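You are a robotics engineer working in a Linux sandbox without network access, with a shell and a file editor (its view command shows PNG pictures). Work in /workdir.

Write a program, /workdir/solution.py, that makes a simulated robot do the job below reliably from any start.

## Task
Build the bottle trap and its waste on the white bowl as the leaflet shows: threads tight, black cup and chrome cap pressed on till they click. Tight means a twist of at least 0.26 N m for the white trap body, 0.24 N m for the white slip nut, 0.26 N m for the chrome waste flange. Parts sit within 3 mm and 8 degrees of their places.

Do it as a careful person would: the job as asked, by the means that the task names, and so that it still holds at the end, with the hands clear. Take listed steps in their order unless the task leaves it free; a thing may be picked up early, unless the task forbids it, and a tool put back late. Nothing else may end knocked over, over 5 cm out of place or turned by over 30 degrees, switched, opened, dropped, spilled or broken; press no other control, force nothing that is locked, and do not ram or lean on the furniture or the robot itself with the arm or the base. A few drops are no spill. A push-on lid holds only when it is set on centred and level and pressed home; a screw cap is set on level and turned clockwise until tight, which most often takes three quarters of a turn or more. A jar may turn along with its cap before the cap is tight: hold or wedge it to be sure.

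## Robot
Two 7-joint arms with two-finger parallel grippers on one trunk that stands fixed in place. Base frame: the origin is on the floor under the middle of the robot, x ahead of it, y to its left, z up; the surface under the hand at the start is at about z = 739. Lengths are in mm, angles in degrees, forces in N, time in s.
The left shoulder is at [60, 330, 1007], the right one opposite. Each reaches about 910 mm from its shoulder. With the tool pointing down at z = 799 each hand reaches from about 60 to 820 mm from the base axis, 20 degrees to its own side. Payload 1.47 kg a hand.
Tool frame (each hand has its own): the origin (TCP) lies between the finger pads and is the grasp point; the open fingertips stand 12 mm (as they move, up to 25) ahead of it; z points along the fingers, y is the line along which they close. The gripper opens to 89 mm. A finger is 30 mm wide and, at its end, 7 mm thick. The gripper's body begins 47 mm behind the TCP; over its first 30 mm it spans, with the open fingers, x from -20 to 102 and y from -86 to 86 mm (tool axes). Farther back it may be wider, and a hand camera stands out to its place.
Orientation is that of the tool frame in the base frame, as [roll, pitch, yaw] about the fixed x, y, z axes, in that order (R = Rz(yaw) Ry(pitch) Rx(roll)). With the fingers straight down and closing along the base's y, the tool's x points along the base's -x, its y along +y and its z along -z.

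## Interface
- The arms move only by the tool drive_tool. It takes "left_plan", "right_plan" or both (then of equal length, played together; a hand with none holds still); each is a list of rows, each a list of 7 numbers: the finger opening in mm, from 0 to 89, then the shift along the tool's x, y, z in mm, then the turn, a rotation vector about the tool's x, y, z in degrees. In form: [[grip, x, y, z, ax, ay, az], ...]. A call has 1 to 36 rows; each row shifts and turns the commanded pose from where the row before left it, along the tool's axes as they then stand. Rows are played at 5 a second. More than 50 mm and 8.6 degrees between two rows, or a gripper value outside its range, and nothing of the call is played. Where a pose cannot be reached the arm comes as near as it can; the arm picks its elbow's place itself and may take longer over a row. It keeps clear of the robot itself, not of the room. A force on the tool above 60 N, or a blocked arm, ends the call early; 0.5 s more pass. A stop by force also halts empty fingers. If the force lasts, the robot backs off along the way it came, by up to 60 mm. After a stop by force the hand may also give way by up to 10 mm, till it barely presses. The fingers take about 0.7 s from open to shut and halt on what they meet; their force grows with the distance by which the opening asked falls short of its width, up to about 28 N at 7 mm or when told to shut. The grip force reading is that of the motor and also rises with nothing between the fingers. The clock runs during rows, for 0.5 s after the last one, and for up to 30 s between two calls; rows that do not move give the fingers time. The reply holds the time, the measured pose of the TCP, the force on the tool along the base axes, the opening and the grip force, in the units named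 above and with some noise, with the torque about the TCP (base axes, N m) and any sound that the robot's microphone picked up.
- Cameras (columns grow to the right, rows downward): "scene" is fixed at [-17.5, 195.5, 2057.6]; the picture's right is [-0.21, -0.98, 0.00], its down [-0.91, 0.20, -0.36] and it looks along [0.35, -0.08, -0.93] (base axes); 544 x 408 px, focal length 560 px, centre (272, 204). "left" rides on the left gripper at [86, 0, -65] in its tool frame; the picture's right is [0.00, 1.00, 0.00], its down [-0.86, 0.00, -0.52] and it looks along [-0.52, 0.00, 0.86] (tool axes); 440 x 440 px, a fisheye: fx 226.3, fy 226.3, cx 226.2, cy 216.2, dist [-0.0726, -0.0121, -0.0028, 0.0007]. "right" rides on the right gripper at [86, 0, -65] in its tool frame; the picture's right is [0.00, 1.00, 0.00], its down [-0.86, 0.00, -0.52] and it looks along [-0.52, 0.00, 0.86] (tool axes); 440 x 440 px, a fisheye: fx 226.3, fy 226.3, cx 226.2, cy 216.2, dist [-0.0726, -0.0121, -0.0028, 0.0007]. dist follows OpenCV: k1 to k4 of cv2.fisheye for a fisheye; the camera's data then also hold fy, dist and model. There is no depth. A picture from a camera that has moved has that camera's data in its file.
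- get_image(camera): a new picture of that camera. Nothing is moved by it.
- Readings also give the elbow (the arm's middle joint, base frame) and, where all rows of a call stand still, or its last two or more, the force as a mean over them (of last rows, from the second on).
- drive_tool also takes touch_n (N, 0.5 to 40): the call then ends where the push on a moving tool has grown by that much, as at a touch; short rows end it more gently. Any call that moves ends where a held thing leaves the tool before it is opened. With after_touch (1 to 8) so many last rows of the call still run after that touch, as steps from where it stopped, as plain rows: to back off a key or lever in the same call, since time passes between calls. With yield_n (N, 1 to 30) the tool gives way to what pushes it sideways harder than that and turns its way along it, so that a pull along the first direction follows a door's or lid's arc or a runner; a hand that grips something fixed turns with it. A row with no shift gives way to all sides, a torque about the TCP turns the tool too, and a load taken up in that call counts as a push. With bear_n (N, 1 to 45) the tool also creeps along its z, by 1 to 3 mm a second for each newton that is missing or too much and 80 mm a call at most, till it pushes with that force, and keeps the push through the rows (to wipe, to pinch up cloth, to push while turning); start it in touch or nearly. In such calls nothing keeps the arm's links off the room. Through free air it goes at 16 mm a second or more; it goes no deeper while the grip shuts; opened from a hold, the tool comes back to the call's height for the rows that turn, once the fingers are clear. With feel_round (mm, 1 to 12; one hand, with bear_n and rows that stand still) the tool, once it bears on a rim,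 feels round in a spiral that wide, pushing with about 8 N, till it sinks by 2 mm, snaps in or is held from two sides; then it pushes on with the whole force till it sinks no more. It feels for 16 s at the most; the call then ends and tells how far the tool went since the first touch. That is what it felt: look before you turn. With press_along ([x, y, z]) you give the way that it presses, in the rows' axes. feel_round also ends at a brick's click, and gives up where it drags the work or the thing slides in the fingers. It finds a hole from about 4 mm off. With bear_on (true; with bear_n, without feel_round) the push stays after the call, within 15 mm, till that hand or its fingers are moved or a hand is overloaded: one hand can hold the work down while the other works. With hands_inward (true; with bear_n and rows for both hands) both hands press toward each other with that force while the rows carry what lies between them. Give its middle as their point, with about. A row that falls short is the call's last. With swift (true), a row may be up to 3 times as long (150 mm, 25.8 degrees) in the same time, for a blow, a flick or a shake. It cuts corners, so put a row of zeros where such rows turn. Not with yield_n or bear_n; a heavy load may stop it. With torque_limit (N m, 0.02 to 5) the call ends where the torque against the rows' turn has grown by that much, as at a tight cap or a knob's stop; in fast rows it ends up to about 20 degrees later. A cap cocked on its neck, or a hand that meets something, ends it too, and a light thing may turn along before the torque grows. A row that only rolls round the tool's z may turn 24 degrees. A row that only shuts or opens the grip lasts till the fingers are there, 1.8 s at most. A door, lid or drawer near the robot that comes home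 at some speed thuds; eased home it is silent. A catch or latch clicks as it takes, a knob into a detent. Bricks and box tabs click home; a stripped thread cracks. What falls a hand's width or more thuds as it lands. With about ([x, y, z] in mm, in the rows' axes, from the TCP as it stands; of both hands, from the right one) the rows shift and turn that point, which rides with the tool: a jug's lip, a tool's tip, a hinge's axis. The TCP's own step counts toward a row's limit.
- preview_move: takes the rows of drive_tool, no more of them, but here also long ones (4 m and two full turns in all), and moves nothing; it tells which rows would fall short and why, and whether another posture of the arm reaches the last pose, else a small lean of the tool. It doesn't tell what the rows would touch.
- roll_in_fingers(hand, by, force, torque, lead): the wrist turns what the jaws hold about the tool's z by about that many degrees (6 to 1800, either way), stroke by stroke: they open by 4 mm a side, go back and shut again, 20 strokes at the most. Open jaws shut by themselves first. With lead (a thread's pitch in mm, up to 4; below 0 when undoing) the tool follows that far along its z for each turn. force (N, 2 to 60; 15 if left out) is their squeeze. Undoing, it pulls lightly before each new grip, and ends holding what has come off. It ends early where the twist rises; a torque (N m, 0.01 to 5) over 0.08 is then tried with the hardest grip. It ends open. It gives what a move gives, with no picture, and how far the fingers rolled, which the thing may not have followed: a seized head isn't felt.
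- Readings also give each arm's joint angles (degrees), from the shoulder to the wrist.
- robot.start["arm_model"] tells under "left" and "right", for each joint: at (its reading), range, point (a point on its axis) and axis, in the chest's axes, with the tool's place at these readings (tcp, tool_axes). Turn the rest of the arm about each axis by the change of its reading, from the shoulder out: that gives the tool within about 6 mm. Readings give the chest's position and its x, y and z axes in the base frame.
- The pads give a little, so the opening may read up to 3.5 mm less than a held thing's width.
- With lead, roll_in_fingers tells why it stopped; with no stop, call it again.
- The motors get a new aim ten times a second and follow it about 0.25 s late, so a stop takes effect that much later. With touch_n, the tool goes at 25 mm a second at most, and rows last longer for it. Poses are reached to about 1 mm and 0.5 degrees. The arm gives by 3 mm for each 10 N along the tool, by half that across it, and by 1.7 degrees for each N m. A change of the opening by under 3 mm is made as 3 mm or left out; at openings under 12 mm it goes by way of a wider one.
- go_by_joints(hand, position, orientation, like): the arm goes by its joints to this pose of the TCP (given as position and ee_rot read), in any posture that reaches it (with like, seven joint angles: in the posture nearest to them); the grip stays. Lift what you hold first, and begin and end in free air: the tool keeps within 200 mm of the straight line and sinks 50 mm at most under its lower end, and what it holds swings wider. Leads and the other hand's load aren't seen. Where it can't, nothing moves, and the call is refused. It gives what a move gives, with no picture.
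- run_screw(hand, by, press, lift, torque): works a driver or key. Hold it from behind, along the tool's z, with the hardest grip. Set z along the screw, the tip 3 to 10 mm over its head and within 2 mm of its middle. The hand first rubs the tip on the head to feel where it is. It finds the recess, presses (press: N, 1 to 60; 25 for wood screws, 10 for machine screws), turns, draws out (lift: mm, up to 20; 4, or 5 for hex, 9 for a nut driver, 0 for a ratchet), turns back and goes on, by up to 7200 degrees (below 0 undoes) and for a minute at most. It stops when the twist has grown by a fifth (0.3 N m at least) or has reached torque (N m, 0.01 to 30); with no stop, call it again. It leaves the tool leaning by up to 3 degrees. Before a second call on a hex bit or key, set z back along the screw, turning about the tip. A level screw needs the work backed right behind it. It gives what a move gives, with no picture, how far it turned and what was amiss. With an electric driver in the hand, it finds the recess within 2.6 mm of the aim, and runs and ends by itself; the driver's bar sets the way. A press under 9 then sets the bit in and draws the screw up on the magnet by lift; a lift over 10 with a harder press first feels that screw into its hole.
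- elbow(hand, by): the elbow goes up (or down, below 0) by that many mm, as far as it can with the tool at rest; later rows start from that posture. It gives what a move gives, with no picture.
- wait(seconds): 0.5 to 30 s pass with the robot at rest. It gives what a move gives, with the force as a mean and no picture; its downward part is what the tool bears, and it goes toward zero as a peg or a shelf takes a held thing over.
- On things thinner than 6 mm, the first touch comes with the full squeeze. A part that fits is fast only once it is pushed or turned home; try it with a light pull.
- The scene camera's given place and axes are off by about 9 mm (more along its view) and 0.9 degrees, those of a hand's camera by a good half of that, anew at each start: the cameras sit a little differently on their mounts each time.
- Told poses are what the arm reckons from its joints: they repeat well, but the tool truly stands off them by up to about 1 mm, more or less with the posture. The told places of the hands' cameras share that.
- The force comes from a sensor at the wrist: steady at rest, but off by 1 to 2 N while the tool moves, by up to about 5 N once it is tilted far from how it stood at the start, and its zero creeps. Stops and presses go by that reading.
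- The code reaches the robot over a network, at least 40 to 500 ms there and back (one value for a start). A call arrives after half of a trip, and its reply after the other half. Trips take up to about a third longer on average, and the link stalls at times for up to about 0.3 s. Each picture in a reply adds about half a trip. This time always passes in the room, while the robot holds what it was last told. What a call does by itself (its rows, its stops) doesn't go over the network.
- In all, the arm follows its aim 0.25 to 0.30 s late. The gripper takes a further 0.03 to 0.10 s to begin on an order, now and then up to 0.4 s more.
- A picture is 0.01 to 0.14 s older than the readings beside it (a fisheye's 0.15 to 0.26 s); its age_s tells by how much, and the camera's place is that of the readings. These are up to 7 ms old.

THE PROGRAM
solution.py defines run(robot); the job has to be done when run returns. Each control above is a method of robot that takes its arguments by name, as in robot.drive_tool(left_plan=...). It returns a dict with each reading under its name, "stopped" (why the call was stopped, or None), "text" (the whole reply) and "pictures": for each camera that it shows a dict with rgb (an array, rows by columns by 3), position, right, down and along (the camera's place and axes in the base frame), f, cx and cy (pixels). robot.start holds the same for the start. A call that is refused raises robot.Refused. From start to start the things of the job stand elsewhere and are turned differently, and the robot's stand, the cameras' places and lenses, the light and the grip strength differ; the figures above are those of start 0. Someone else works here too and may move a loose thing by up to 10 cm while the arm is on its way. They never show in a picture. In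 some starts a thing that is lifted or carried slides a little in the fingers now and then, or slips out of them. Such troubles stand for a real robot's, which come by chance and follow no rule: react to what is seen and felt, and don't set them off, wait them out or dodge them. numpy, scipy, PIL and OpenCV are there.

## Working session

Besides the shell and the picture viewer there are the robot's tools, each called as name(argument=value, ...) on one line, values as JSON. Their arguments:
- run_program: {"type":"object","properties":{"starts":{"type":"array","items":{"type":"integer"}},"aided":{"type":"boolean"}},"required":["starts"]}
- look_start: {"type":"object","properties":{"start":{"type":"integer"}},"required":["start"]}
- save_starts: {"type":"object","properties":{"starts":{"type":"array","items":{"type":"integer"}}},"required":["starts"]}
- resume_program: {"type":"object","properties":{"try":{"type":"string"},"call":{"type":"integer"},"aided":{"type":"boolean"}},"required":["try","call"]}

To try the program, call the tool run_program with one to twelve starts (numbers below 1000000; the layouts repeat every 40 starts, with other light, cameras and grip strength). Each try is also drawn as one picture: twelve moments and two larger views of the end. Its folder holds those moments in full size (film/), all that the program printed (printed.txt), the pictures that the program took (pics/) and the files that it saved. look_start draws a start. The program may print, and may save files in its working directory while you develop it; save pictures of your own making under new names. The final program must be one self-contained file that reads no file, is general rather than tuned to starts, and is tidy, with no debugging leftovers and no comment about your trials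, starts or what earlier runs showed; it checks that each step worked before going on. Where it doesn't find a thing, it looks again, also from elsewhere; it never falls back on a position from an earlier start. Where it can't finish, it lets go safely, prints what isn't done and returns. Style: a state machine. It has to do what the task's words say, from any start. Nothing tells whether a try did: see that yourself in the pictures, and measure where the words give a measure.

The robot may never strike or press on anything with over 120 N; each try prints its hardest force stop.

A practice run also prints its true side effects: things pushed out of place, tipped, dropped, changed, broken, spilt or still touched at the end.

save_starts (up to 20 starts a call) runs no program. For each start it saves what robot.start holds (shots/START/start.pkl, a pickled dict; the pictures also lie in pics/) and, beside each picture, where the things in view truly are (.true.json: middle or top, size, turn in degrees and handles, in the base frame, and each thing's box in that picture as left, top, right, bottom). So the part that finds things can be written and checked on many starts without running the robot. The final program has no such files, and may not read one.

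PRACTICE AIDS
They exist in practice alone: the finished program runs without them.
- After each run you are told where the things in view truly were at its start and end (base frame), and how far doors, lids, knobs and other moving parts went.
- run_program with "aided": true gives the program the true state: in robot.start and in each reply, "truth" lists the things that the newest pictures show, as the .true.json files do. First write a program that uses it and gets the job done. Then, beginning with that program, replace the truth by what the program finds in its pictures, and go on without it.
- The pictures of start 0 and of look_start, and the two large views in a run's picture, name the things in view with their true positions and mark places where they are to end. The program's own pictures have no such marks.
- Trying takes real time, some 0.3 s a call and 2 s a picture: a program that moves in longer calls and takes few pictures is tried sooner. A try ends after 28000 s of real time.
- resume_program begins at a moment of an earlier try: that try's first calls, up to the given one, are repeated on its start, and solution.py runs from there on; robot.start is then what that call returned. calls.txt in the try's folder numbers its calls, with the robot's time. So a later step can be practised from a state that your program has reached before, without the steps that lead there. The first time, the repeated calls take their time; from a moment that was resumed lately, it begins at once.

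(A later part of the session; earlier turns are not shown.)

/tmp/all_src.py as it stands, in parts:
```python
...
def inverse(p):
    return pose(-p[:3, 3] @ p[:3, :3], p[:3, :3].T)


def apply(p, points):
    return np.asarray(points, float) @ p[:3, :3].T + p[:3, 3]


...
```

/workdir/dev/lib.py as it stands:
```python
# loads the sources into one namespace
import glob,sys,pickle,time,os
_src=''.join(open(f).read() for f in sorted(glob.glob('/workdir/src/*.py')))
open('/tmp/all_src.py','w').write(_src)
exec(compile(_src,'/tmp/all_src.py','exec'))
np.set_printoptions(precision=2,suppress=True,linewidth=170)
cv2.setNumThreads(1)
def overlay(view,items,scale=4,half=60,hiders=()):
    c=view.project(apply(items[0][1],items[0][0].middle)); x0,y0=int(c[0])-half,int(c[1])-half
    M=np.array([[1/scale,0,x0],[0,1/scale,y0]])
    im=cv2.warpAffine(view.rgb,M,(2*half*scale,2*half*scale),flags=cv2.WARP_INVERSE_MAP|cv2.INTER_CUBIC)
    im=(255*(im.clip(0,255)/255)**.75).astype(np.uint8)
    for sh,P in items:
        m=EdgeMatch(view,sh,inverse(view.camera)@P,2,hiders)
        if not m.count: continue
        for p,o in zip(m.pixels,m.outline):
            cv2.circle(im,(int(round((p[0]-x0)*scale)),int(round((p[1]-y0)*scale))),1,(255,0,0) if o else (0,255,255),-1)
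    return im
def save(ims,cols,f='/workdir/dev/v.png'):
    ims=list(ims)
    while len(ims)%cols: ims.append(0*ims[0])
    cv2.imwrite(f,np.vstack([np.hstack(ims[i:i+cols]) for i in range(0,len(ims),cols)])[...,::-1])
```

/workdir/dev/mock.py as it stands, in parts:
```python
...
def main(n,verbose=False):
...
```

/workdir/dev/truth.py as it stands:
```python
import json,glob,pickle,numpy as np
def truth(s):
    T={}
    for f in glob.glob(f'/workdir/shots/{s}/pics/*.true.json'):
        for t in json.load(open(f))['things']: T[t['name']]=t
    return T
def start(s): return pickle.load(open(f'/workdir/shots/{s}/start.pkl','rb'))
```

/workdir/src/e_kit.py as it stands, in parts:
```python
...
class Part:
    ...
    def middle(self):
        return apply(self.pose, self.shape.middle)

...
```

```bash
cd /workdir; cat src/g_plan.py src/e_kit.py
```

```text
# ---------------------------------------------------------------- planning

TABLE = 739.0
FARTHEST = 680.0
STAND_OFF = 48.0
AZIMUTHS = range(0, 360, 15)


@dataclass
class Load:
    """A part in the fingers."""
    part: Part
    hold: Hold
    origin: np.ndarray   # the part's pose before it was taken
    grasp: np.ndarray    # the tool's pose on the part, as planned
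    in_tool: np.ndarray  # the part's pose on the tool, as measured
    slack: float = 0.0   # how far it may hang below that


class Bench:
    """What is known of the work place."""

    def __init__(self):
        self.kit = make_kit()
        self.stack = self.kit[:1]
        self.level = TABLE + BOARD_THICKNESS
        self.board = None
        self.leaflet, self.peg = np.zeros((2, 1, 3))

    @property
    def loose(self):
        return self.kit[len(self.stack):]

    @property
    def highest(self):
        return max(self.stack, key=lambda part: part.home + part.shape.height)

    def placed(self, but):
        """The parts whose poses are known, except for some."""
        return [part for part in self.kit if part.pose is not None and part not in but]

    def on_stack(self, height, yaw=0.0):
        """The pose on the stack's axis at a height above the board."""
        return pose([*self.highest.pose[:2, 3], self.level + height], turn(Z * yaw))

    def way_over(self, part, hold):
        """The shift that takes the fingertips from a hold on a built-in part to above the stack."""
        top = max(part.rest + part.shape.height, self.highest.home + self.highest.shape.height)
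        return Z * (top + 28 - part.home - hold.height)

    def way_aside(self, part):
        """The least level shift that takes a loose part out from under the stack."""
        overhang = cKDTree(np.vstack([built.skin for built in self.stack])[:, :2])
        others = cKDTree(np.vstack([self.peg, self.leaflet, *(other.skin for other in self.placed(but=[part]))]))

        def room(shift):
            return min(overhang.query((part.skin + shift)[:, :2])[0].min(), others.query(part.skin + shift)[0].min())

        if overhang.query(part.skin[:, :2])[0].min() > 8:
            return np.zeros(3)
        shifts = [distance * turn(Z * azimuth)[:, 0] for distance in range(0, 50, 7) for azimuth in AZIMUTHS]
        return max(shifts, key=lambda shift: min(room(shift), 10) - 0.05 * norm(shift))

    def floor(self, points):
        """The height of the board or the table under some points."""
        if self.board is None:
            return self.level
        on_board = np.all(np.abs(apply(inverse(self.board), points)[..., :2]) < BOARD_HALF, axis=-1)
        return self.level - BOARD_THICKNESS * ~on_board

    def sites(self, parts):
        """The places that the leaflet and some parts take up."""
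        sheet = self.leaflet[self.leaflet[:, 2] > self.level + 45]
        return [*sheet[::3], *(part.middle for part in parts if part.pose is not None)]

    def free_spots(self, part, near):
        """Places on the board with room for a part, the best first."""
        reach = BOARD_HALF - 55
        spots = apply(self.board, np.mgrid[-reach[0]:reach[0]:15, -reach[1]:reach[1] - 30:15, 0:1].reshape(3, -1).T)
        others = self.placed(but=[part])
        room = cKDTree(np.vstack([self.peg, *(other.skin for other in others)])[:, :2]).query(spots[:, :2])[0]
        bulky = [other.middle for other in others if other in self.stack or not other.shape.is_round]
        merit = (np.minimum(room, 80) + np.minimum(cKDTree(bulky).query(spots)[0], 180)
                 - 0.05 * norm(spots - near) - 0.1 * np.abs(spots[:, 0] - 480))
        chosen = []
        for spot in spots[np.argsort(-merit)]:
            if len(chosen) < 4 and all(norm(spot - other) > 50 for other in chosen):
                chosen.append(spot)
        return chosen


class Room:
    """The free space for one arm, with the fingers at some openings.

    The fingers and the load may touch the parts that are worked on.
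    """

    def __init__(self, bench, arm, gaps, work=(), gone=(), obstacles=()):
        self.bench, self.arm = bench, arm
        self.boxes = np.concatenate([hand_boxes(gap) for gap in gaps])
        self.is_finger = self.boxes[:, 1, 2] > 0
        self.corners = np.array([list(itertools.product(*box.T)) for box in self.boxes])
        placed = bench.placed(but=gone)
        self.work = np.concatenate([np.empty((0, 3))] + [part.skin for part in placed if part in work])
        others = [part.skin for part in placed if part not in work]
        self.things = cKDTree(np.concatenate([bench.leaflet, bench.peg, *others, *obstacles]))

    @staticmethod
    def _distance(boxes, points):
        points = points[np.all((points > boxes.min(axis=(0, 1)) - 30) & (points < boxes.max(axis=(0, 1)) + 30), axis=1)]
        outside = np.maximum(np.maximum(boxes[:, :1] - points, points - boxes[:, 1:]), 0)
        return np.sqrt(np.einsum("ijk,ijk->ij", outside, outside).min(initial=900))

    def _load_at(self, tool):
        load = self.arm.load
        if load is None:
            return np.empty((0, 3))
        points = apply(tool @ load.in_tool, load.part.shape.skin[::3])
        points[::2] -= Z * load.slack
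        return points

    def clearance(self, tool, joints):
        """How far arm, hand and load keep from everything; no more than 30 mm is told."""
        limbs, radii = self.arm.kinematics.limbs(joints)
        corners, load = apply(tool, self.corners), self._load_at(tool)
        heights = (corners[..., 2] - self.bench.floor(corners)).min(axis=1)
        return min(self._distance(self.boxes, apply(inverse(tool), self.things.data)),
                   8 * self._distance(self.boxes[~self.is_finger], apply(inverse(tool), self.work)),
                   np.where(self.is_finger, 12 * (heights + 2.5), heights).min(),
                   np.min(np.minimum(self.things.query(limbs)[0], limbs[:, 2] - self.bench.level) - radii),
                   self.things.query(load, distance_upper_bound=30)[0].min(initial=30))

    def headroom(self, tool):
        """How far hand and load are above the tallest of the loose parts."""
        points = np.vstack([*apply(tool, self.corners), self._load_at(tool)])
        return points[:, 2].min() - self.bench.level - TALLEST

    def cost(self, tool, way_out=np.zeros(3)):
        """How bad it is to work at a pose that is reached and left along a shift; infinite if it can't be done."""
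        joints, strain, clearance = None, 0, np.inf
        for share in np.linspace(0, 1, int(norm(way_out) / 40 + 1.9)):
            there = shifted(tool, share * way_out)
            joints = self.arm.kinematics.solve(there, joints)
            if joints is None or (clearance := min(clearance, self.clearance(there, joints))) < 3:
                return np.inf
            strain = max(strain, self.arm.kinematics.strain(joints, 4))
        travel, slant = np.abs(joints - self.arm.joints).max(), tool[2, 1]
        return strain + (max(0, 25 - clearance) / 10) ** 2 + (4 * slant) ** 2 + travel / 300

    def exits(self, tool, joints):
        """Places in free air that straight moves join to a pose: the distance, the pose and the joints of each."""
        back = -self.arm.outward(tool[:3, 3])
        overhead = tool[:3, 3] + 80 * Z
        away = unit((overhead - self.things.data[self.things.query(overhead)[1]]) * [1, 1, 0])
        directions = unit([Z, Z + back, Z + away, -tool[:3, 2], Z - back, back, Z])
        margins = np.minimum(self.clearance(tool, joints) - 2, [8, 8, 8, 8, 8, 8, 4])
        for detour, (direction, least) in enumerate(zip(directions, margins)):
            posture, wanted = joints, 20 * bool(detour)
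            for distance in range(0, 321, 20):
                there = shifted(tool, distance * direction)
                posture = self.arm.kinematics.solve(there, posture) if distance else joints
                if posture is None or (clearance := self.clearance(there, posture)) < least:
                    break
                if distance >= wanted and clearance > 18 and self.headroom(there) > 10:
                    yield distance + 15 * detour, there, posture
                    wanted = distance + 60

    def can_swing(self, start, end, margin, headroom):
        """If the way from one posture to another is clear, with all joints turning steadily."""
        forward = self.arm.kinematics.forward
        a, b = forward(start)[0][:3, 3], forward(end)[0][:3, 3]
        count = int(norm(a - b) / 20 + np.abs(end - start).max() / 7) + 2
        for share in sorted(np.linspace(0, 1, count + 1), key=lambda share: abs(share - 0.5)):
            joints = start + share * (end - start)
            tool = forward(joints)[0]
            if (tool[0, 3] > max(a[0] + 40, b[0] + 40, FARTHEST) or self.headroom(tool) < headroom
                    or self.clearance(tool, joints) < margin):
                return False
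        return True


class Pilot:
    """Takes the arms to their places and to viewpoints, round everything that is known."""

    def __init__(self, link, bench):
        self.bench = bench
        self.arms = left, right = [Arm(link, name) for name in HANDS]
        left.mate, right.mate = right, left
        self.random, self.variety = np.random.default_rng(0), 0.0

    def nearer(self, point):
        return min(self.arms, key=lambda arm: norm(point - arm.kinematics.shoulder))

    def best(self, room, poses, way_out=np.zeros(3), back=0):
        """The least cost among poses that are left by a shift or backward, and that pose.

        After a setback, chance has a say.
        """
        options = [(room.cost(tool, way_out - back * tool[:3, 2]) + self.variety * self.random.random(), tool)
                   for tool in poses]
        for cost, tool in sorted(options, key=first):
            stand_off = shifted(tool, way_out - back * tool[:3, 2])
            joints = room.arm.kinematics.solve(stand_off) if cost < np.inf else None
            if joints is not None and any(room.exits(stand_off, joints)):
                return cost, tool
        return np.inf, None

    def choose(self, purpose, *arguments, **options):
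        cost, tool = self.best(*arguments, **options)
        if cost == np.inf:
            raise Setback(f"there is no way to {purpose}")
        return tool

    def go(self, arm, target, opening=None, alone=True):
        """Takes an arm to a pose in free air, where it arrives with some opening."""
        if alone:
            self.park(arm.mate)
        arm.back_out()
        gaps = arm.gap, arm.gap if opening is None else opening
        leaving, both, arriving = (Room(self.bench, arm, some, obstacles=arm.mate.hull())
                                   for some in (gaps[:1], gaps, gaps[1:]))
        goal = arm.kinematics.solve(target)
        if goal is None:
            raise Setback(f"the {arm.name} arm doesn't reach there")
        if apart(arm.tool, target)[0] < 160 and both.can_swing(arm.joints, goal, 12, -TALLEST):
            stops = [(target, goal)]
        else:
            (way_up, _), *stops = self._route(both, leaving.exits(arm.aim, arm.joints), arriving.exits(target, goal))
            if apart(arm.aim, way_up)[0] > 1:
                arm.move(way_up)
        arm.set_grip(arm.grip if opening is None else opening)
        for there, joints in stops:
            if np.abs(joints - arm.joints).max() > 3:
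                arm.swing_to(there, joints)
        if max(apart(arm.aim, target)) > 0.3:
            arm.move(target, 16)

    @staticmethod
    def _route(room, starts, ends):
        """Poses and postures from one of some places to one of others, by way of the arm's home if need be."""
        home = 0, room.arm.home, room.arm.kinematics.solve(room.arm.home)
        clear = {}

        def is_clear(a, b):
            if (id(a), id(b)) not in clear:
                clear[id(a), id(b)] = room.can_swing(a[2], b[2], 15, 0)
            return clear[id(a), id(b)]

        pairs = sorted(itertools.product(starts, ends), key=lambda pair: pair[0][0] + pair[1][0])
        for route in pairs + [(start, home, end) for start, end in pairs]:
            if all(map(is_clear, route, route[1:])):
                return [stop[1:] for stop in route]
        raise Setback(f"there is no clear way for the {room.arm.name} arm")

    def approach(self, arm, tool, way_out, opening=None, alone=True):
        """Takes an arm to a stand-off from its work, to which it will also draw back."""
        self.go(arm, shifted(tool, way_out), opening, alone)
        arm.retreat = tool[:3, 3] + way_out, unit(way_out)

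    def park(self, arm):
        if apart(arm.tool, arm.home)[0] > 20:
            self.go(arm, arm.home, alone=False)

    def look_at(self, arm, point, distance, views=()):
        """A view of a point from about some distance before the TCP, from another side than the views so far."""
        outward = arm.outward(point)
        room, options = Room(self.bench, arm, [arm.gap]), []
        stack = cKDTree(np.vstack([part.skin for part in self.bench.stack]))

        def is_useful(tool, parallax):
            sight = apply(tool, CAMERA) - point
            leeway = stack.query(point + np.linspace(50 * unit(sight), sight, 20))[0].min()
            return leeway > 16 - 5 * self.variety and all(angle_between(sight, view.eye - point) > parallax
                                                          for view in views)

        for further, lean in itertools.product((0, 50, 110, 180), (0, 15, -15, 30, 45, 60)):
            penalty = further / 50 + abs(lean) / 25
            if penalty < min(options, key=first, default=[np.inf])[0]:
                rotations = [turn(np.cross(outward, Z) * lean) @ turn(Z * yaw) @ DOWN for yaw in AZIMUTHS[::2]]
                poses = [pose(point - rotation[:, 2] * (distance + further), rotation) for rotation in rotations]
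                wanted = 75 * np.arctan2(CAMERA[0], distance + further - CAMERA[2])
                cost, tool = self.best(room, [tool for tool in poses if is_useful(tool, wanted)])
                options.append((cost + penalty, tool))
        cost, tool = min(options, key=first)
        if cost == np.inf:
            raise Setback("there is no viewpoint within reach")
        self.go(arm, tool)
        return arm.look()

    def look_down(self, arm, eyes):
        """Views straight down, from as near to each of some places as the camera gets."""
        views = []
        for eye in eyes:
            room, outward = Room(self.bench, arm, [0]), arm.outward(eye)
            rotations = [turn(Z * (heading(outward) + 180 + yaw)) @ DOWN @ turn(Y * lean)
                         for yaw, lean in ((0, 31), (0, 15), (50, 20), (-50, 20), (140, 15), (-140, 15))]
            for shift in (0, 60 * outward, -60 * outward, 80 * Z, -130 * outward, 130 * outward):
                cost, tool = self.best(room, [pose(eye + shift - rotation @ CAMERA, rotation) for rotation in rotations])
                if cost < 4:
                    self.go(arm, tool, 0)
                    views.append(arm.look())
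                    break
        return views


# ----------------------------------------------------------------- the kit

@dataclass(frozen=True)
class Hold:
    """A way to have the fingers on a part, in that part's frame."""
    height: float        # up to which the fingers reach along its axis
    width: float         # the opening at which they are on it
    clear: float         # the opening with which they come and go
    grip: float = 0.0    # the opening that is asked for to hold it
    depth: float = 7.0   # how far behind their ends its axis crosses them; None: at their foremost corner
    leans: tuple = (0, 10, 20, -10, 30, -20, 45, -45, 60, -60, 75, 86, -75, -86)
    ease: float = 0.0    # by which spread fingers draw in before they push it on
    give: float = 0.025  # by which the pads yield to each newton
    corner: float = 12.0  # how far off the middle of a leaning finger's end its height is taken

    def tool(self, azimuth, lean):
        """The tool's pose; a positive lean lifts the camera."""
        rotation = turn(Z * azimuth) @ DOWN @ turn(Y * lean)
        tip = fingertip(self.width)
        corner = rotation @ [-self.corner * np.sign(lean * (90 - abs(lean))), 0, tip - 3]
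        on_axis = corner if self.depth is None else rotation[:, 2] * (tip - self.depth)
        return pose([*-on_axis[:2], self.height - corner[2] + 3 * np.sign(90 - abs(lean))], rotation)


class PalmHold(Hold):
    """The gripper's body lies on a rim that the fingertips would slide off."""

    def tool(self, azimuth, lean):
        rotation = turn(Z * azimuth) @ DOWN @ turn(Y * lean)
        return pose(Z * (self.height + 18 * rotation[2, 0]) + PALM * rotation[:, 2], rotation)


@dataclass(eq=False)
class Part:
    """A part of the kit. Its frame is at its foot, with z up as it is built in."""
    name: str
    shape: Shape
    tint: tuple             # see View.tints
    tilts: tuple            # at which it can lie about, the most usual first
    holds: tuple = ()       # to carry it
    entry: float = 0.0      # heights above the board: where it meets the stack,
    rest: float = 0.0       # where it comes to rest by itself,
    home: float = 0.0       # and where it belongs
    press: Hold = None      # to press it home,
    forces: tuple = ()      # with these forces in turn
    clicks: bool = False
    twist: Hold = None      # to screw it home,
    torque: float = 0.0     # to this torque at least
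    pose: np.ndarray = None  # where it is, if that is known
    turned: float = 0.0     # how far it has been screwed on

    @property
    def middle(self):
        return apply(self.pose, self.shape.middle)

    @property
    def skin(self):
        return apply(self.pose, self.shape.skin)


def lathed(*section):
    return Shape(Lathe(section))


def from_inside(height, grip, lean, ease=0.0):
    """A soft ring is carried on spread fingers, upright or on their corners."""
    return Hold(height, grip, 0, grip, None, (lean,), ease)


def from_above(height, grip, clear):
    """The fingertips press on a part, and get off it before they leave."""
    return Hold(height, grip, clear, grip, None, (0, 5, 10, 15, 20, 25))


def with_palm(height):
    return PalmHold(height, WIDEST, WIDEST, WIDEST, leans=(0, 2, 4, 7, 10), give=0)


def from_below(height, width):
    """For a part that stands on its head."""
    return Hold(height, width, width + 16, leans=(135, -135, 120, -120))


def wedge_pose(side, lean):
    """The tool's pose on the bowl as the corners of the half open fingers meet its wall from some side."""
    rotation = turn(Z * 180) @ DOWN @ turn(-Y * lean)
    return pose(rotation=turn(Z * side)) @ pose([16, 0, 28] - rotation @ [-14, 0, fingertip(WEDGE_GAP) - 1], rotation)


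WEDGE_GAP = 43.0
FULL_FORCE = 60.0
BOARD_HALF = np.array([320.0, 150.0])
BOARD_THICKNESS = 9.0
BOWL_ON_BOARD = 45 * Y
TALLEST = 99.0
THREAD_TURN = 1120.0
HOLDER = lathed((27.5, 0), (35, 0), (35, 10), (27.5, 10))
PEG = lathed((0, 0), (12, 0), (12, 16), (0, 16)).skin + [-115, 79, 0]
OUTLET = Lathe([(0, 22), (16.3, 22), (16.3, 45), (17.6, 45), (17.6, 57.3), (14.4, 57.3), (14, 27), (0, 27)],
               pose(Z * 38, turn(Y * 90)))
BODY_BARREL = Hold(42, 52.5, 66)
BODY_COLLAR = Hold(20, 52.5, 66)
OUTLET_HOLD = Hold(32.7, 34.4, 56, leans=(40, 45, 30, 20))
CUP_HOLD = Hold(4, 47.6, 70, depth=10, leans=(-78,))


def make_kit():
    """The parts, in the leaflet's order."""
    return [
        Part("white trap bowl", lathed((0, 0), (27.2, 0), (27.1, 43), (25.8, 56), (24.3, 56), (24.1, 3), (0, 3)),
             (0, 0, -0.1), (0,), press=from_above(56, 44, 44), forces=(8,)),
        Part("green bowl seal", lathed((21.1, 0), (22.7, 0), (23.7, 6.7), (25.9, 6.9), (26, 9), (21.2, 9)),
             (-0.62, -0.3, -0.45), (0, 17), (from_inside(2, 19, 0), from_inside(2.5, 31, 45)),
             56, 54.3, 50, from_above(9, 41, 26), (12, 20, 30, 40, 48, 54)),
        Part("white trap body",
             Shape(Lathe([(27.6, 0), (29.3, 0), (29.6, 15.3), (26.4, 19), (26, 58.6), (20.9, 64.7), (20.7, 84),
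                          (17.2, 84), (16.5, 14), (26.3, 14)]), OUTLET),
             (0, 0, 0.3), (95, -95, 107, -107, 84, -84, 119, -119, 0),
             (Hold(66, 41.5, 62, depth=10), Hold(98, 41.5, 62, depth=10, leans=(100, -100, 115, -115)),
              Hold(17, 59, 74, depth=10, leans=(95, -95, 110, -110, 125, -125))),
             59, 52, 44.3, twist=Hold(65, 41.5, 54, leans=(0, 10, 20)), torque=0.26),
        Part("grey inlet pipe",
             lathed((14, 0), (16.1, 0), (16, 82.3), (16.3, 82.3), (16.3, 90.3), (16, 90.3), (16, 95), (13.7, 95)),
             (0, 0.03, -0.35), (0, 90, 180), (Hold(75, 31.8, 48, depth=10), from_below(20, 31.8)),
             128.3, 124.5, 98, with_palm(95), (20, 28, 36, 44, 52, FULL_FORCE)),
        Part("blue cone washer", lathed((16.7, 0), (19.4, 0), (20.8, 3), (20.9, 9), (16.1, 9)),
             (-0.48, 0.38, -0.15), (0, 20), (from_inside(2, 20, 45, 6),),
             193.3, 191.8, 125.3, from_above(9, 36, 48), (9, 14, 22, 32, 42)),
        Part("white slip nut",
             lathed((22.4, 0), (24.6, 0), (24.8, 18.3), (23.6, 20), (16.6, 20), (17.1, 16.7), (21.7, 16.7)),
             (0, 0, 0.2), (0, 17, 90, 180), (Hold(7, 49.5, 64), from_below(15, 49.5)),
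             193.3, 126, 118.3, twist=Hold(8, 49.5, 62, leans=(0, 10, 20)), torque=0.24),
        Part("black waste cup",
             lathed((17.2, 0), (19.5, 0), (19.7, 12), (23.9, 18.5), (24.2, 41.3), (26, 41.5), (25.9, 46), (21.4, 46),
                    (20.5, 18), (17, 15)),
             (0, 0.02, -1.3), (0, 80, 180), (Hold(32, 51.2, 66, depth=10), from_below(37, 47.6)),
             193.3, 176.4, 174.8, with_palm(46), (18, 28, 38, 46, 53, FULL_FORCE), clicks=True),
        Part("yellow basin gasket", lathed((26.5, 0), (28.9, 0), (28.9, 11), (20.9, 11), (20.7, 4.5), (26.5, 4.5)),
             (0.2, -1.05, 0.1), (0, 17), (from_inside(3.3, 19, 0), from_inside(3.8, 30.5, 45)),
             220.8, 216.5, 216.5, with_palm(11), (6, 9, 14, 20)),
        Part("chrome waste flange",
             lathed((14, 0), (18.8, 0), (19.5, 24.5), (28.5, 24.5), (28.9, 31), (19.8, 32), (17.7, 28.7),
                    (17.3, 3.7), (13.5, 3.5)),
             (0, 0.03, -0.35), (0, 20, 68, 180), (Hold(23, 57.6, 72), from_below(18, 38)),
             227.9, 208, 202.3, twist=Hold(26.7, 57.6, 70, leans=(0, 5, 10, 15, 20), corner=2), torque=0.26),
        Part("teal hair catcher",
             lathed((0, 0), (16.6, 0), (16.8, 20), (14.4, 20), (14.8, 3), (4, 3), (3.8, 44), (0, 44)),
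             (-0.88, 0, -0.5), (0, 20, 90, 118), (Hold(31, 8, 26),),
             234, 205.5, 205.5, from_above(43.3, 0, 0), (8,)),
        Part("chrome waste cap",
             lathed((4.5, 0), (8.3, 0), (8.3, 11.5), (25.3, 11.8), (25.8, 15.3), (15, 18), (0, 19), (0, 10), (4.5, 10)),
             (0, 0, 0), (0, 35, 65, 180), (Hold(7, 51.9, 66), from_below(10, 16.6)),
             249.5, 241.3, 239.8, from_above(18, 0, 0), (18, 28, 38, 46, 53, FULL_FORCE), clicks=True),
    ]
```

```bash
cd /workdir/dev; cat mock.py | head -220; cat allmock2.sh; grep -E "^(9|13|33) " /tmp/move1.txt
```

```text
import lib
from lib import *
from truth import truth,start
import traceback
def true_pose(p,t,bench):
    c=np.array(t['centre']); sh=p.shape
    if 'body' in p.name:
        Rs=[turn(Z*t['yaw'])@turn(Y*10)@turn(X*t['tilt']*s) for s in (1,-1)]; R=Rs[(int(c[0])+int(os.environ.get("FLIP",0)))%2]
        W=pose(c-R@[14,0,42],R)
    elif t['tilt']<3: return pose([c[0],c[1],t['foot_top_z'][0]])
    else:
        Ws=[pose(c-(R:=turn(Z*y)@turn(X*t['tilt']))@sh.middle,R) for y in range(0,360,10)]
        W=max(Ws,key=lambda W:(lambda s:(s[:,2]-bench.floor(s)).min())(apply(W,sh.skin)))
    s=apply(W,sh.skin); return shifted(W,-Z*min(0,(s[:,2]-bench.floor(s)).min()))
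class Mock:
    class Refused(Exception): pass
    def __init__(s,n):
        s.n=n; s.start=start(n); s.r=dict(s.start); s.t=0; s.calls=0; s.pics=0; T=truth(n); s.T=T
        s.foot=np.array(T['white trap bowl']['centre'])-Z*28; b=T['trap parts board']
        s.board=pose([*b['centre'][:2],s.foot[2]],turn(Z*b['yaw'])); s.w=Bench(); s.w.board=s.board; s.w.half_size=np.array([319,149.]); s.w.level=s.foot[2]
        s.P={p.name:true_pose(p,T[p.name],s.w) for p in s.w.kit}
        l=T.get('trap leaflet') or dict(centre=apply(s.board,[0,300,0]),yaw=b['yaw'])
        g=np.mgrid[-222:223:12,0:340:12,0:1].reshape(3,-1).T
        s.leaf=apply(pose([*l['centre'][:2],s.foot[2]-9],turn(Z*l['yaw']))@pose([0,-96,0],turn(X*54)),g)
    def bind(s,B):
        s.B=B; s.aim={a.name:a.told_tool for a in B.pilot.arms}; s.A={a.name:a for a in B.pilot.arms}
    def put(s,h,P,q,stop=None,F=0,tq=0):
        s.r=dict(s.r); s.calls+=1; s.t+=.7
        s.r.update({h+'_position':P[:3,3].tolist(),h+'_ee_rot':Rotation.from_matrix(P[:3,:3]).as_euler('xyz',degrees=True).tolist(),h+'_joint angles':q.tolist(),'stopped':stop,'text':'heard: snap' if F>25 else '',h+'_contact_force':[0,0,F],h+'_wrist_torque':[0,0,tq]}); return s.r
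    def wait(s,seconds): s.t+=.7; s.calls+=1; return dict(s.r,stopped=None)
    def get_image(s,camera):
        s.pics+=1; s.calls+=1; P=s.A[camera].told_tool; p=dict(s.start['pictures'][camera]); R=P[:3,:3]
        p.update(position=apply(P,CAMERA),right=R@Y,down=R@[-.857,0,-.515],along=R@[-.515,0,.857]); return dict(text='',pictures={camera:p})
    def go_by_joints(s,hand,position,orientation,like):
        P=pose(position,Rotation.from_euler('xyz',orientation,degrees=True).as_matrix()); s.aim[hand]=P; s.t+=1+np.abs(like-s.A[hand].joints).max()/60; return s.put(hand,P,np.array(like))
    def depth(s,a,P):
        B=s.B; p=B.part; st=B.state
        if a is not B.arm: return 16-norm((apply(P,[-14,0,fingertip(43)-1])-s.foot)[:2]) if st=='screw' and p is B.body else -9
        if st=='set_on' and a.load: return s.foot[2]+p.rest-(P@a.load.in_tool)[2,3] if norm((P@a.load.in_tool)[:2,3]-s.foot[:2])<5 else -9
        if st in('set_down','finish') and a.load: return s.foot[2]-apply(P@a.load.in_tool,p.shape.skin)[:,2].min()
        if st in('press','calibrate'):
            p=B.bowl if st=='calibrate' else p
            if isinstance(p.press,PalmHold): return s.foot[2]+p.home+p.shape.height-apply(P,[-18,0,-47])[2]
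            return s.foot[2]+p.home+p.shape.height-(apply(P,[-12,0,fingertip(a.gap)-3])[2]-3)
        return -9
    def drive_tool(s,left_plan=None,right_plan=None,touch_n=None,torque_limit=None,**kw):
        h='left' if left_plan else 'right'; a=s.A[h]; q=a.joints; stop=None; tq=0; ang=0
        assert len(left_plan or right_plan)<=36
        for row in left_plan or right_plan:
            assert norm(np.array(row[1:4]))<=50 and (norm(np.array(row[4:]))<=8.6 or (row[1:6]==[0]*5 and abs(row[6])<=24)),row
            old=s.aim[h]; s.aim[h]=P=old@pose(row[1:4],turn(row[4:])); s.t+=max(.2,norm(np.array(row[1:4]))/25*bool(touch_n)); g=row[0]
            k=a.kinematics; st=k.strain; k.strain=lambda j:0; q2=k.solve(P,q); del k.strain
            if q2 is None: print('  UNREACH',s.B.state,h,P[:3,3]); q2=q
            if np.any(q2<k.low) or np.any(q2>k.high): print('  LIMIT',s.B.state,q2)
            if a.load and s.B.state in('grasp','set_down'):
                o=s.B.bench.placed([]); pts=apply(P@a.load.in_tool,a.load.part.shape.skin); d=cKDTree(np.vstack([x.skin for x in o])).query(pts)[0].min()
                if d<3.5: print('  HIT',s.n,s.B.state,a.load.part.name,'%.1f'%d)
            q=q2; ang+=wrap(heading(old[:3,1])-heading(P[:3,1]))
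            if s.B.state=='screw' and a is s.B.arm and g==0 and not s.pointing: tq=.03+max(0,s.B.part.turned+ang-1130)*.05
            if touch_n and s.depth(a,P)>0: stop='as was asked'; break
            if torque_limit and tq>torque_limit: stop='asked'; break
        d=max(0,s.depth(a,P)); P=shifted(P,Z*d*(1 if stop else .945))
        if stop: s.aim[h]=P; d=0
        if g==0 and s.r[h+'_finger_gap']>0:
            g=s.width.get(h,0)
        s.r[h+'_finger_gap']=g
        return s.put(h,P,q,stop,d*2.2,tq)
def main(n,verbose=False):
    M=Mock(n); M.pointing=False; L=vars(lib)
    L['find_bowl']=lambda *a:M.foot.copy(); L['guess_mount']=lambda *a:M.foot.copy(); L['fit_mount']=lambda *a:(.9,M.foot.copy())
    L['find_board']=lambda *a:M.board; L['find_leaflet']=lambda *a:M.leaf
    L['find_outlet']=lambda *a:(.9,heading(B.body.pose[:3,0])); L['find_parts']=lambda parts,*a:{p:M.P[p.name] if p.pose is None else p.pose for p in parts}
    L['refine']=L['rated_fit']=lambda p,v,g,*a,**k:(.9,g); L['fit_pose']=lambda p,v,g,*a,**k:(g,.9)
    B=Builder(M); M.bind(B); notes=[]; M.width={}; moved=[]; rng=np.random.default_rng(n+int(os.environ.get("SEED",0)))
    def has(a,hold):
        if a.grip==0: M.width[a.name]=M.r[a.name+'_finger_gap']=a.link.readings[a.name+'_finger_gap']=hold.width
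        return True
    Arm.has=has
    def route(room,starts,ends):
        starts,ends=list(starts),list(ends)
        try: return Pilot._route(room,starts,ends)
        except Setback:
            if verbose:
                a=room.arm; print('ROUTE',B.state,'from',a.tool[:3,3],a.joints,'clear',room.clearance(a.tool,a.joints),'foot',M.foot)
                for n,l in (('start',starts),('end',ends)):
                    for d,P,q in l[:8]: print('   ',n,d,P[:3,3],q)
            raise
    B.pilot._route=route
    ch=B.pilot.best
    def best(room,*a,**k):
        c,r=ch(room,*a,**k)
        if sys._getframe(1).f_code.co_name in('screw_body','plan_wedge'): notes.append('-' if r is None else 'W%.0f/%.1f/d%.0f'%(angle_between(r[:3,2],-Z),c,room.arm.side*wrap(heading(room.arm.outward(M.foot))-heading(r[:3,2]))))
        return c,r
    B.pilot.best=best
    pp=B.plan_press
    def plan_press(p,*a):
        arm,tool=pp(p,*a); le=angle_between(tool[:3,2],-Z)
        if le>1: notes.append('P%s/%s%.0f'%(p.name.split()[-1],arm.name[0],le))
        return arm,tool
    B.plan_press=plan_press
    for st in State:
        def w(name=st.name.lower(),f=getattr(B,st.name.lower())):
            if name=='choose' and len(B.bench.stack)>=int(os.environ.get('STOP',99)): B.bench.stack=B.bench.kit; return None
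            B.state=name; t0=time.process_time(); c0=M.calls; s0=M.t
            if not B.arm.load: M.width={}
            if name=='locate' and 'MOVE' in os.environ and B.part not in moved and B.part is B.bench.loose[0]:
                p=B.part; moved.append(p); tree=cKDTree(np.vstack([B.bench.peg,B.bench.leaflet,apply(B.bowl.pose,HOLDER.skin),*(x.skin for x in B.bench.placed([p]))]))
                for _ in range(300):
                    if os.environ['MOVE']=='near':
                        a=heading(B.body.pose[:3,0])+rng.normal()*35 if B.body in B.bench.stack else rng.uniform(0,360)
                        sh=(M.foot+(35+p.shape.radius+rng.uniform(0,25))*turn(Z*a)[:,0]-p.middle)*[1,1,0]
                    else: sh=rng.uniform(40,100)*turn(Z*rng.uniform(0,360))[:,0]
                    sk=p.skin+sh; fl=B.bench.floor(sk); sh[2]=-(sk[:,2]-fl).min()
                    if tree.query(p.skin+sh)[0].min()>5 and np.ptp(fl)==0 and tilt_of(p.pose)%90<25: p.pose=shifted(p.pose,sh); break
                if (w:=norm(B.way_aside()))>0: notes.append('A%.0f'%w)
            try: r=f()
            except Setback as e:
                if verbose: traceback.print_exc(limit=-5)
                notes.append(f'!{name}({B.part and B.part.name.split()[-1]}): {e}'); raise
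            finally:
                if verbose: print(name,B.part and B.part.name,B.arm.name,'cpu %.1f calls %d t %.0f'%(time.process_time()-t0,M.calls-c0,M.t-s0))
            if name=='grasp': l=B.arm.load; notes.append('%s:%s%d%s'%(B.part.name.split()[-1],B.arm.name[0],angle_between(l.grasp[:3,2],-Z)*np.sign(l.grasp[2,0])+.01,'*' if r is State.SET_DOWN else ''))
            return r
        setattr(B,st.name.lower(),w)
    t0=time.process_time(); L['print']=lambda *a:None
    B.run()
    seen=[]; [seen.append(x) for x in notes if x not in seen]
    print(n,'OK' if not B.bench.loose else 'FAIL','cpu %.0f t %.0f calls %d pics %d'%(time.process_time()-t0,M.t,M.calls,M.pics),' '.join(seen),flush=True)
    return B,M
if __name__=='__main__':
    v='-v' in sys.argv
    for n in sys.argv[1:]:
        if n!='-v': main(int(n),v)
cd /workdir/dev; export OMP_NUM_THREADS=1
python3 mock.py $(seq 0 2 39) > /tmp/m1 2>&1 &
python3 mock.py $(seq 1 2 39) > /tmp/m2 2>&1; wait
cat /tmp/m1 /tmp/m2 | sort -n > $1
9 FAIL cpu 68 t 924 calls 609 pics 92 seal:r0 pipe:r0* body:r-85 W38/2.2/d41 pipe:r0 washer:r45 nut:r-9 cup:r0 gasket:r0 flange:r-19 !locate(catcher): there is no viewpoint within reach
13 FAIL cpu 41 t 722 calls 479 pics 74 seal:l0 body:l-85 W38/2.3/d40 pipe:r0 washer:r45 nut:r-19 cup:r0 !locate(gasket): there is no viewpoint within reach
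33 FAIL cpu 57 t 898 calls 591 pics 88 seal:r0 body:l100 W38/2.1/d45 pipe:r0 washer:r45 nut:r0 cup:r0 gasket:r0 flange:l10 !locate(catcher): there is no viewpoint within reach
```

```bash
cd /workdir/dev; cat > t40.py <<'E'
import os,sys
os.environ['MOVE']='1'
from mock import *
for n in map(int,sys.argv[1:]):
    B,M=main(n)
    p=B.part; print(n,p.name,p.middle.round(),'board frame',apply(inverse(B.bench.board),p.middle).round(),'foot',M.foot.round(),'leaflet',apply(inverse(B.bench.board),M.leaf).min(0).round(),apply(inverse(B.bench.board),M.leaf).max(0).round())
E
export OMP_NUM_THREADS=1; (python3 t40.py 9 > /tmp/a1 2>&1 &) ; python3 t40.py 13 33 2>&1 | cut -c1-250; cat /tmp/a1 | cut -c1-250
```

```text
  HIT 13 grasp green bowl seal 2.4
13 FAIL cpu 40 t 722 calls 479 pics 74 seal:l0 body:l-85 W38/2.3/d40 pipe:r0 washer:r45 nut:r-19 cup:r0 !locate(gasket): there is no viewpoint within reach
13 yellow basin gasket [ 229. -310.  759.] board frame [ 264. -247.    5.] foot [512. -36. 754.] leaflet [-222.  204.   -9.] [222. 401. 263.]
33 FAIL cpu 54 t 898 calls 591 pics 88 seal:r0 body:l100 W38/2.1/d45 pipe:r0 washer:r45 nut:r0 cup:r0 gasket:r0 flange:l10 !locate(catcher): there is no viewpoint within reach
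33 teal hair catcher [ 214. -367.  761.] board frame [ 268. -193.   13.] foot [ 471. -116.  748.] leaflet [-218.  176.   -9.] [246. 426. 263.]
9 FAIL cpu 63 t 924 calls 609 pics 92 seal:r0 pipe:r0* body:r-85 W38/2.2/d41 pipe:r0 washer:r45 nut:r-9 cup:r0 gasket:r0 flange:r-19 !locate(catcher): there is no viewpoint within reach
9 teal hair catcher [ 216. -268.  769.] board frame [ 185. -187.   13.] foot [451. -87. 756.] leaflet [-234.  219.   -9.] [216. 432. 263.]
```

```bash
cd /workdir; cat dev/seg.sh; cat dev/wrap.py; cat dev/mk.sh; ls runs | tail -30
```

```text
# seg.sh RUN from to
awk -v a="$2" -v b="$3" '/^==/{n=$4} /^    \./{n=$2} n>=a && n<=b' /workdir/runs/$1/log.txt | sed -e 's/stopped in row/row/; s/([a-z]* hand)//; s/ j3=-\?[0-9]*//; s/  */ /g' | cut -c1-${4:-150}


# ================= DEV WRAPPER =================
import os,re,sys,time,pickle,traceback
np.set_printoptions(precision=1,suppress=True,linewidth=200)
_STD=('time_s','left_','right_','chest','left joints','right joints')
class Stop(Exception): pass
class Rec:
    def __init__(s,robot):
        s.r=robot; s.Refused=robot.Refused; s.start=robot.start; s.T={}; s.n=0; s.t=0; s.t0=time.time()
        for t in robot.start.get('truth') or []: s.T[t['name']]=t
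    def __getattr__(s,k):
        def f(**kw):
            if time.time()-s.t0>REAL_LIMIT: raise Stop('real time')
            r=getattr(s.r,k)(**kw); s.n+=1; s.t=r.get('time_s',s.t)
            for t in r.get('truth') or []: s.T[t['name']]=t
            ex=[l[:100] for l in r['text'].split('\n') if not l.startswith(_STD) and l!='taken' and 'stops so far' not in l]
            h=kw.get('hand') or ('left' if 'left_plan' in kw else 'right' if 'right_plan' in kw else None)
            if h:
                rows=kw.get(h+'_plan'); g=lambda w:np.array(r[h+'_'+w]); fr=sys._getframe(2); names=[]
                while fr and len(names)<2:
                    if fr.f_code.co_name not in('play','move','_swing','swing_to','w','feel','<lambda>'): names.append(fr.f_code.co_name)
                    fr=fr.f_back
                print('    .',s.n,'%.0fs'%s.t,h[0],'<'.join(names),len(rows) if rows else 'J',g('position'),'F',g('contact_force'),'Tz %.2f'%g('wrist_torque')[2],'g',r[h+'_finger_gap'],'' if rows else 'dq%.0f'%np.abs(g('joint angles')-kw['like']).max(),'j3=%.0f'%g('joint angles')[2],*[e.replace('the force on the tool changed by as much as was asked','TOUCH').split(';')[0] for e in ex])
            elif ex and k!='wait' or any('heard' in e for e in ex): print('    .',s.n,k,ex)
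            return r
        return f
def _short(p): return p.name.split()[-1] if p else '-'
def snapshot(B,state,rec):
    import copy
    k=B.bench.kit; ix=lambda p:p and k.index(p); d=B.destination
    return copy.deepcopy(dict(state=state,n=rec.n,t=rec.t,bench={a:getattr(B.bench,a) for a in('level','board','leaflet','peg')},stack=len(B.bench.stack),parts=[(p.pose,p.turned) for p in k],
      arms=[dict(cal=vars(a.calibration),aim=a.aim,grip=a.grip,retreat=a.retreat,load=a.load and dict(vars(a.load),part=ix(a.load.part),hold=a.load.part.holds.index(a.load.hold))) for a in B.pilot.arms],
      arm=B.pilot.arms.index(B.arm),part=ix(B.part),own={a:getattr(B,a) for a in('setbacks','attempts','surveys','is_on_stack')},clicks=B.link.clicks,dest=d and (d[0].name,*d[1:])))
def restore(B,s,rec):
    k=B.bench.kit; vars(B.bench).update(s['bench']); B.bench.stack=k[:s['stack']]; vars(B).update(s['own']); rec.n=s['n']; rec.t=s['t']
    for p,(w,t) in zip(k,s['parts']): p.pose,p.turned=w,t
    for a,d in zip(B.pilot.arms,s['arms']):
        vars(a.calibration).update(d['cal']); a.aim=a.tool if d['aim'] is None else d['aim']; a.grip=a.gap if d['grip'] is None else d['grip']; a.retreat=d['retreat']; l=d['load']
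        a.load=l and Load(**dict(l,part=k[l['part']],hold=k[l['part']].holds[l['hold']]))
    B.arm=B.pilot.arms[s['arm']]; B.part=s['part'] and k[s['part']]; B.link.clicks=s['clicks']; B.pilot.variety=.5*B.setbacks
    if s['dest']: B.destination=Destination(State[s['dest'][0]],*s['dest'][1:])
    B.calibrate=lambda:(EXPERIMENT(B,rec),State[s['state'].upper()])[1]
RESUME=[]
def EXPERIMENT(B,rec): pass
def run(robot):
    out=sys.stdout; sys.stdout=open('log.txt','w',buffering=1); rec=Rec(robot); B=Builder(rec); notes=[]; shots=[]; snaps=[]; G=globals()
    if robot.start['time_s']>0: restore(B,min(RESUME,key=lambda s:abs(s['t']-robot.start['time_s'])),rec)
    def tru(p,W=None):
        t=rec.T.get(p.name); b=rec.T.get('white trap bowl')
        if not t: return ''
        s='true '+str(t['centre'])+' z%.0f yaw%.0f t%d'%(t['foot_top_z'][0]-B.bench.level,t['yaw'],t['tilt'])
        if W is not None: s+=' err '+str(apply(W,p.shape.middle+X*14*(p is B.body))-t['centre'])+' t%.1f yaw%.0f'%(tilt_of(W),heading(W[:3,0]))
        if p in(B.body,B.nut) and b: s+=' bowl yaw%.0f t%d body yaw%.0f'%(b['yaw'],b['tilt'],rec.T[B.body.name]['yaw'])
        return s
    def spy(owner,name,say):
        f=owner[name] if isinstance(owner,dict) else getattr(owner,name)
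        def w(*a,**k):
            r=f(*a,**k)
            try: say(r,*a)
            except Exception as e: print('   spyerr',name,e)
            return r
        owner.__setitem__(name,w) if isinstance(owner,dict) else setattr(owner,name,w)
    def look(v,a):
        shots.append(dict(n=rec.n,state=B.state,part=B.part and B.part.name,arm=a.name,rgb=v.rgb.astype(np.uint8),view={k:x for k,x in vars(v).items() if k not in('rgb','calibration')},cal=vars(a.calibration),T=dict(rec.T),gap=a.gap,load=a.load and a.load.in_tool.copy(),poses={p.name:None if p.pose is None else p.pose.copy() for p in B.bench.kit},level=B.bench.level))
    spy(Arm,'look',look)
    def fit(r,p,*a):
        fr=sys._getframe(2); c=fr.f_code.co_name
        if c=='<genexpr>': c=fr.f_back.f_code.co_name
        if c in('see_load','is_at','find_on_stack','see_outlet'): print('   fit',c,_short(p),'%.2f'%r[0],'moved',r[1][:3,3]-a[1][:3,3],tru(p,r[1]))
    spy(G,'rated_fit',fit)
    spy(G,'refine',lambda r,p,*a:sys._getframe(2).f_code.co_name!='sightings' and print('   refine',_short(p),'%.2f'%r[0],tru(p,r[1])))
    spy(G,'fit_pose',lambda r,sh,v,g,*a:sys._getframe(2).f_code.co_name in('set_on','see_stack') and print('   support %.2f'%r[1],r[0][:3,3]-g[:3,3],tru(B.bench.highest,r[0])))
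    spy(G,'fit_mount',lambda r,b,v,*a:print('   mount %.2f'%r[0],v[0].calibration.mount[:3,3],turn_vector(v[0].calibration.mount),tru(b,pose(r[1]))))
    spy(G,'find_board',lambda r,*a:print('   board',r[:3,3],heading(r[:3,0]),rec.T.get('trap parts board')))
    spy(G,'find_leaflet',lambda r,*a:print('   leaflet',r.mean(0),heading(r[-1]-r[28]),norm(r[-1]-r[28]),rec.T.get('trap leaflet')))
    spy(G,'find_parts',lambda r,parts,*a:[print('   found' if p in r else '   MISSING',_short(p),tru(p,r.get(p)) or p in r and (r[p][:3,3],tilt_of(r[p]))) for p in parts])
    spy(G,'find_outlet',lambda r,*a:print('   outlet %.2f yaw %.0f'%r,tru(B.body)))
    spy(Wrench,'__init__',lambda r,w,*a:print('   wrench',w.arm.name,w.lean,w.low,w.high))
    spy(Wrench,'twist',lambda r,w:print('   twist %.2f turned %.0f'%(r,w.part.turned)))
    spy(B,'press_home',lambda r,p,*a:print('   pressed',_short(p),'%.1f'%r,'clicks',B.link.clicks))
    for st in State:
        def w(name=st.name.lower(),f=getattr(B,st.name.lower())):
            snaps.append(snapshot(B,name,rec)); B.state=name; print('==',name,_short(B.part),rec.n,'%.0fs'%rec.t,'real %.0f'%(time.time()-rec.t0))
            if name=='choose' and len(B.bench.stack)>=STOP_AT: raise Stop('stop at')
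            try: r=f()
            except Setback as e:
                notes.append(f'{name}({_short(B.part)})@{rec.n}: {e}'[:150])
                if len(notes)>=DEV_SETBACKS: print(e); raise Stop('setbacks')
                raise
            if name=='grasp' and B.arm.load: l=B.arm.load; print('   load',B.arm.name,'lean %.0f'%(angle_between(l.grasp[:3,2],-Z)*np.sign(l.grasp[2,0])),r)
            return r
        setattr(B,st.name.lower(),w)
    end='END'
    try: B.run()
    except Stop as e: end=str(e)
    except Exception: traceback.print_exc(file=sys.stdout); end='CRASH '+traceback.format_exc()[-300:]
    pickle.dump(shots,open('shots.pkl','wb')); pickle.dump(snaps,open('snaps.pkl','wb'))
    msg=f'{end} built {len(B.bench.stack)-1} t={rec.t:.0f} real={time.time()-rec.t0:.0f} '+' | '.join(notes); print('RESULT',msg); sys.stdout=out; print(msg)
# mk.sh STOP_AT DEV_SETBACKS REAL_LIMIT  (no args: the clean program)
cd /workdir; cat src/*.py > solution.py
if [ -n "$1" ]; then cat dev/wrap.py >> solution.py; echo "STOP_AT,DEV_SETBACKS,REAL_LIMIT=$1,$2,$3" >> solution.py; fi
python3 -m py_compile solution.py && rm -rf __pycache__
038_start1006
038_start1008
038_start1009
038_start1013
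038_start1015
038_start1035
039_start1017
039_start1018
039_start1022
039_start1024
039_start1028
039_start1030
039_start1031
039_start1032
039_start1033
039_start1042
039_start1043
039_start1045
040_start1007
040_start1010
040_start1011
040_start1012
040_start1014
040_start1016
040_start1017
040_start1019
040_start1034
040_start1036
040_start1037
040_start1039
```

```bash
cd /workdir; sh dev/seg.sh 040_start1017 250 285 190; grep -n "^==" runs/040_start1017/log.txt | head -20
```

```text
 . 250 522s r set_grip<release 1 [499.7 -44. 883.3] F [ 0.1 -0.2 0.1] Tz 0.01 g 54.0 
 . 251 525s r roll<go_round 10 [499.6 -43.5 882.9] F [ 0.1 -0.2 0.3] Tz 0.01 g 54.0 
 . 252 526s r set_grip<change_hold 1 [499.6 -43.3 882.9] F [ 0. -0.1 0.2] Tz 0.01 g 66.0 
 . 253 528s r reach_in<descend 5 [499.3 -44. 859.2] F [0. 0.1 0.4] Tz 0.01 g 66.0 
 twist -0.00 turned 1167
 . 254 530s r set_grip<bear 1 [499.1 -43.9 859.5] F [0.1 0.2 0.4] Tz 0.00 g 52.0 
 . 255 532s l set_grip<go 1 [ 360.3 439.8 1086.7] F [ 0. 0.5 -0.1] Tz -0.01 g 42.8 
 . 256 535s l go<approach J [437.7 65.9 897.3] F [ 0. 0.2 -1. ] Tz -0.01 g 42.8 dq5
 . 257 537s l go<approach 7 [496.3 25.3 825.8] F [ 0.5 0.3 -0.8] Tz -0.06 g 42.8 
 . 258 540s l reach_in<screw_body 9 [497.3 3.3 788.4] F [ 0.5 0.2 -0.7] Tz -0.06 g 42.8 
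 . 259 542s l screw_body<screw 7 [497.9 -5.9 787.9] F [ 0.3 1.3 -1.3] Tz -0.05 g 43.6 row 7 : TOUCH
 . 260 543s r bear<screw_body 2 [499.3 -44.4 859.4] F [ 0.6 -1.3 10.6] Tz 0.01 g 52.0 
 . 261 546s l screw_body<screw 6 [497.9 -8.7 788.1] F [ 0.5 17.4 -1.1] Tz 0.01 g 44.5 
 . 262 547s r turn<nip 1 [499.8 -46.4 859.4] F [ 0. -6.1 12. ] Tz 0.44 g 52.0 
 twist 0.43 turned 1170
 . 263 549s r turn<nip 1 [499.8 -46.3 859.4] F [-0.1 -6. 11.9] Tz 0.34 g 52.0 
 twist 0.32 turned 1171
 . 264 551s r turn<nip 1 [499.7 -45.8 859.4] F [ 0.4 -0.3 0.7] Tz -0.02 g 52.0 row 1 : the held thing left the tool
 twist -0.03 turned 1173
 . 265 552s r bear<turn 2 [499.6 -45.5 859.2] F [ 0.7 -2.5 10.9] Tz 0.06 g 52.0 
 . 266 553s r turn<nip 1 [499.4 -45.2 859.2] F [-1.3 -3.2 12.4] Tz 0.63 g 52.0 
 twist 0.62 turned 1176
 . 267 554s r turn<nip 1 [499.4 -45.3 859.2] F [-1.5 -2.6 12.2] Tz 0.54 g 52.0 
 twist 0.53 turned 1178
 . 268 556s l screw_body<screw 5 [495.5 -8.4 790.9] F [ 5.5 -14.9 -1.6] Tz -0.13 g 51.2 
 . 269 558s l back_out<go 4 [495.1 29.6 822.9] F [ 0.5 0.2 -1.3] Tz -0.05 g 43.2 row 4 : the held thing left the tool
 . 270 560s l back_out<go 1 [495.7 30. 822.6] F [ 0.3 0.2 -1.4] Tz -0.04 g 43.2 
 . 271 562s l go<park 4 [436.9 70.4 892.5] F [ 0.5 0.4 -1.2] Tz -0.06 g 43.2 
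 . 272 564s l go<park J [ 360.1 439.7 1087. ] F [0.1 0.9 0. ] Tz 0.00 g 43.2 dq1
 . 273 565s r bear<release 1 [498. -43.9 860.5] F [-3. -1.1 1.5] Tz 0.12 g 52.0 
 . 274 567s r set_grip<release 1 [498.8 -43.8 860.7] F [ 0. -0.1 0. ] Tz 0.00 g 66.4 
== check body 274 567s real 1016
 . 275 569s r back_out<go 6 [499.2 -43.7 938.3] F [ 0.3 0.1 -0.1] Tz 0.01 g 66.4 
 . 276 572s r go<look_at J [499.1 -43.5 934.9] F [ 0.1 -0.2 0.2] Tz -0.01 g 66.4 dq0
 . 279 577s r go<look_at J [498.9 -43.9 934.4] F [0.1 0. 0.2] Tz 0.00 g 66.4 dq3
 outlet 0.62 yaw 289 true [508.0, -61.0, 828.0] z15 yaw-72 t35 bowl yaw-146 t35 body yaw-72
 fit find_on_stack body 0.54 moved [ 0.1 1.5 -0.4] true [508.0, -61.0, 828.0] z15 yaw-72 t35 err [-0.1 7.3 9.1] t1.4 yaw-71 bowl yaw-146 t35 body yaw-72
== aim_outlet body 281 578s real 1025
 . 282 582s r set_grip<go 1 [498.9 -43.9 934.6] F [0.2 0.1 0.3] Tz 0.00 g 54.3 
 . 283 585s r go<approach J [502.5 -40.6 939.1] F [0.3 0. 0. ] Tz 0.00 g 54.3 dq3
 wrench right 0 -290.8745250118865 -2.8745250118864476
 . 284 588s r reach_in<descend 11 [502.9 -40.6 897.9] F [ 0.1 -0.6 0.8] Tz 0.00 g 54.3 row 10 : TOUCH
 . 285 590s r reach_in<descend 7 [502.5 -40.9 897.6] F [ 0. -0.6 0.7] Tz 0.00 g 54.3 row 3 : TOUCH
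AIM_OUTLET: the right hand has met something on its way
== recover body 285 590s real 1037
1:== calibrate seal 0 0s real 0
49:== survey seal 74 135s real 145
75:== choose seal 113 208s real 362
76:== locate seal 113 208s real 362
83:== grasp seal 121 251s real 394
96:== set_on seal 131 271s real 411
110:== press seal 142 290s real 433
125:== check seal 156 314s real 473
129:== choose seal 162 322s real 479
130:== locate pipe 162 322s real 479
135:== grasp pipe 168 332s real 492
147:== set_down pipe 177 347s real 508
155:== choose pipe 184 363s real 527
156:== locate body 184 363s real 527
161:== grasp body 190 374s real 543
173:== set_on body 199 391s real 563
185:== screw body 208 409s real 588
265:== check body 274 567s real 1016
271:== aim_outlet body 281 578s real 1025
278:== recover body 285 590s real 1037
```

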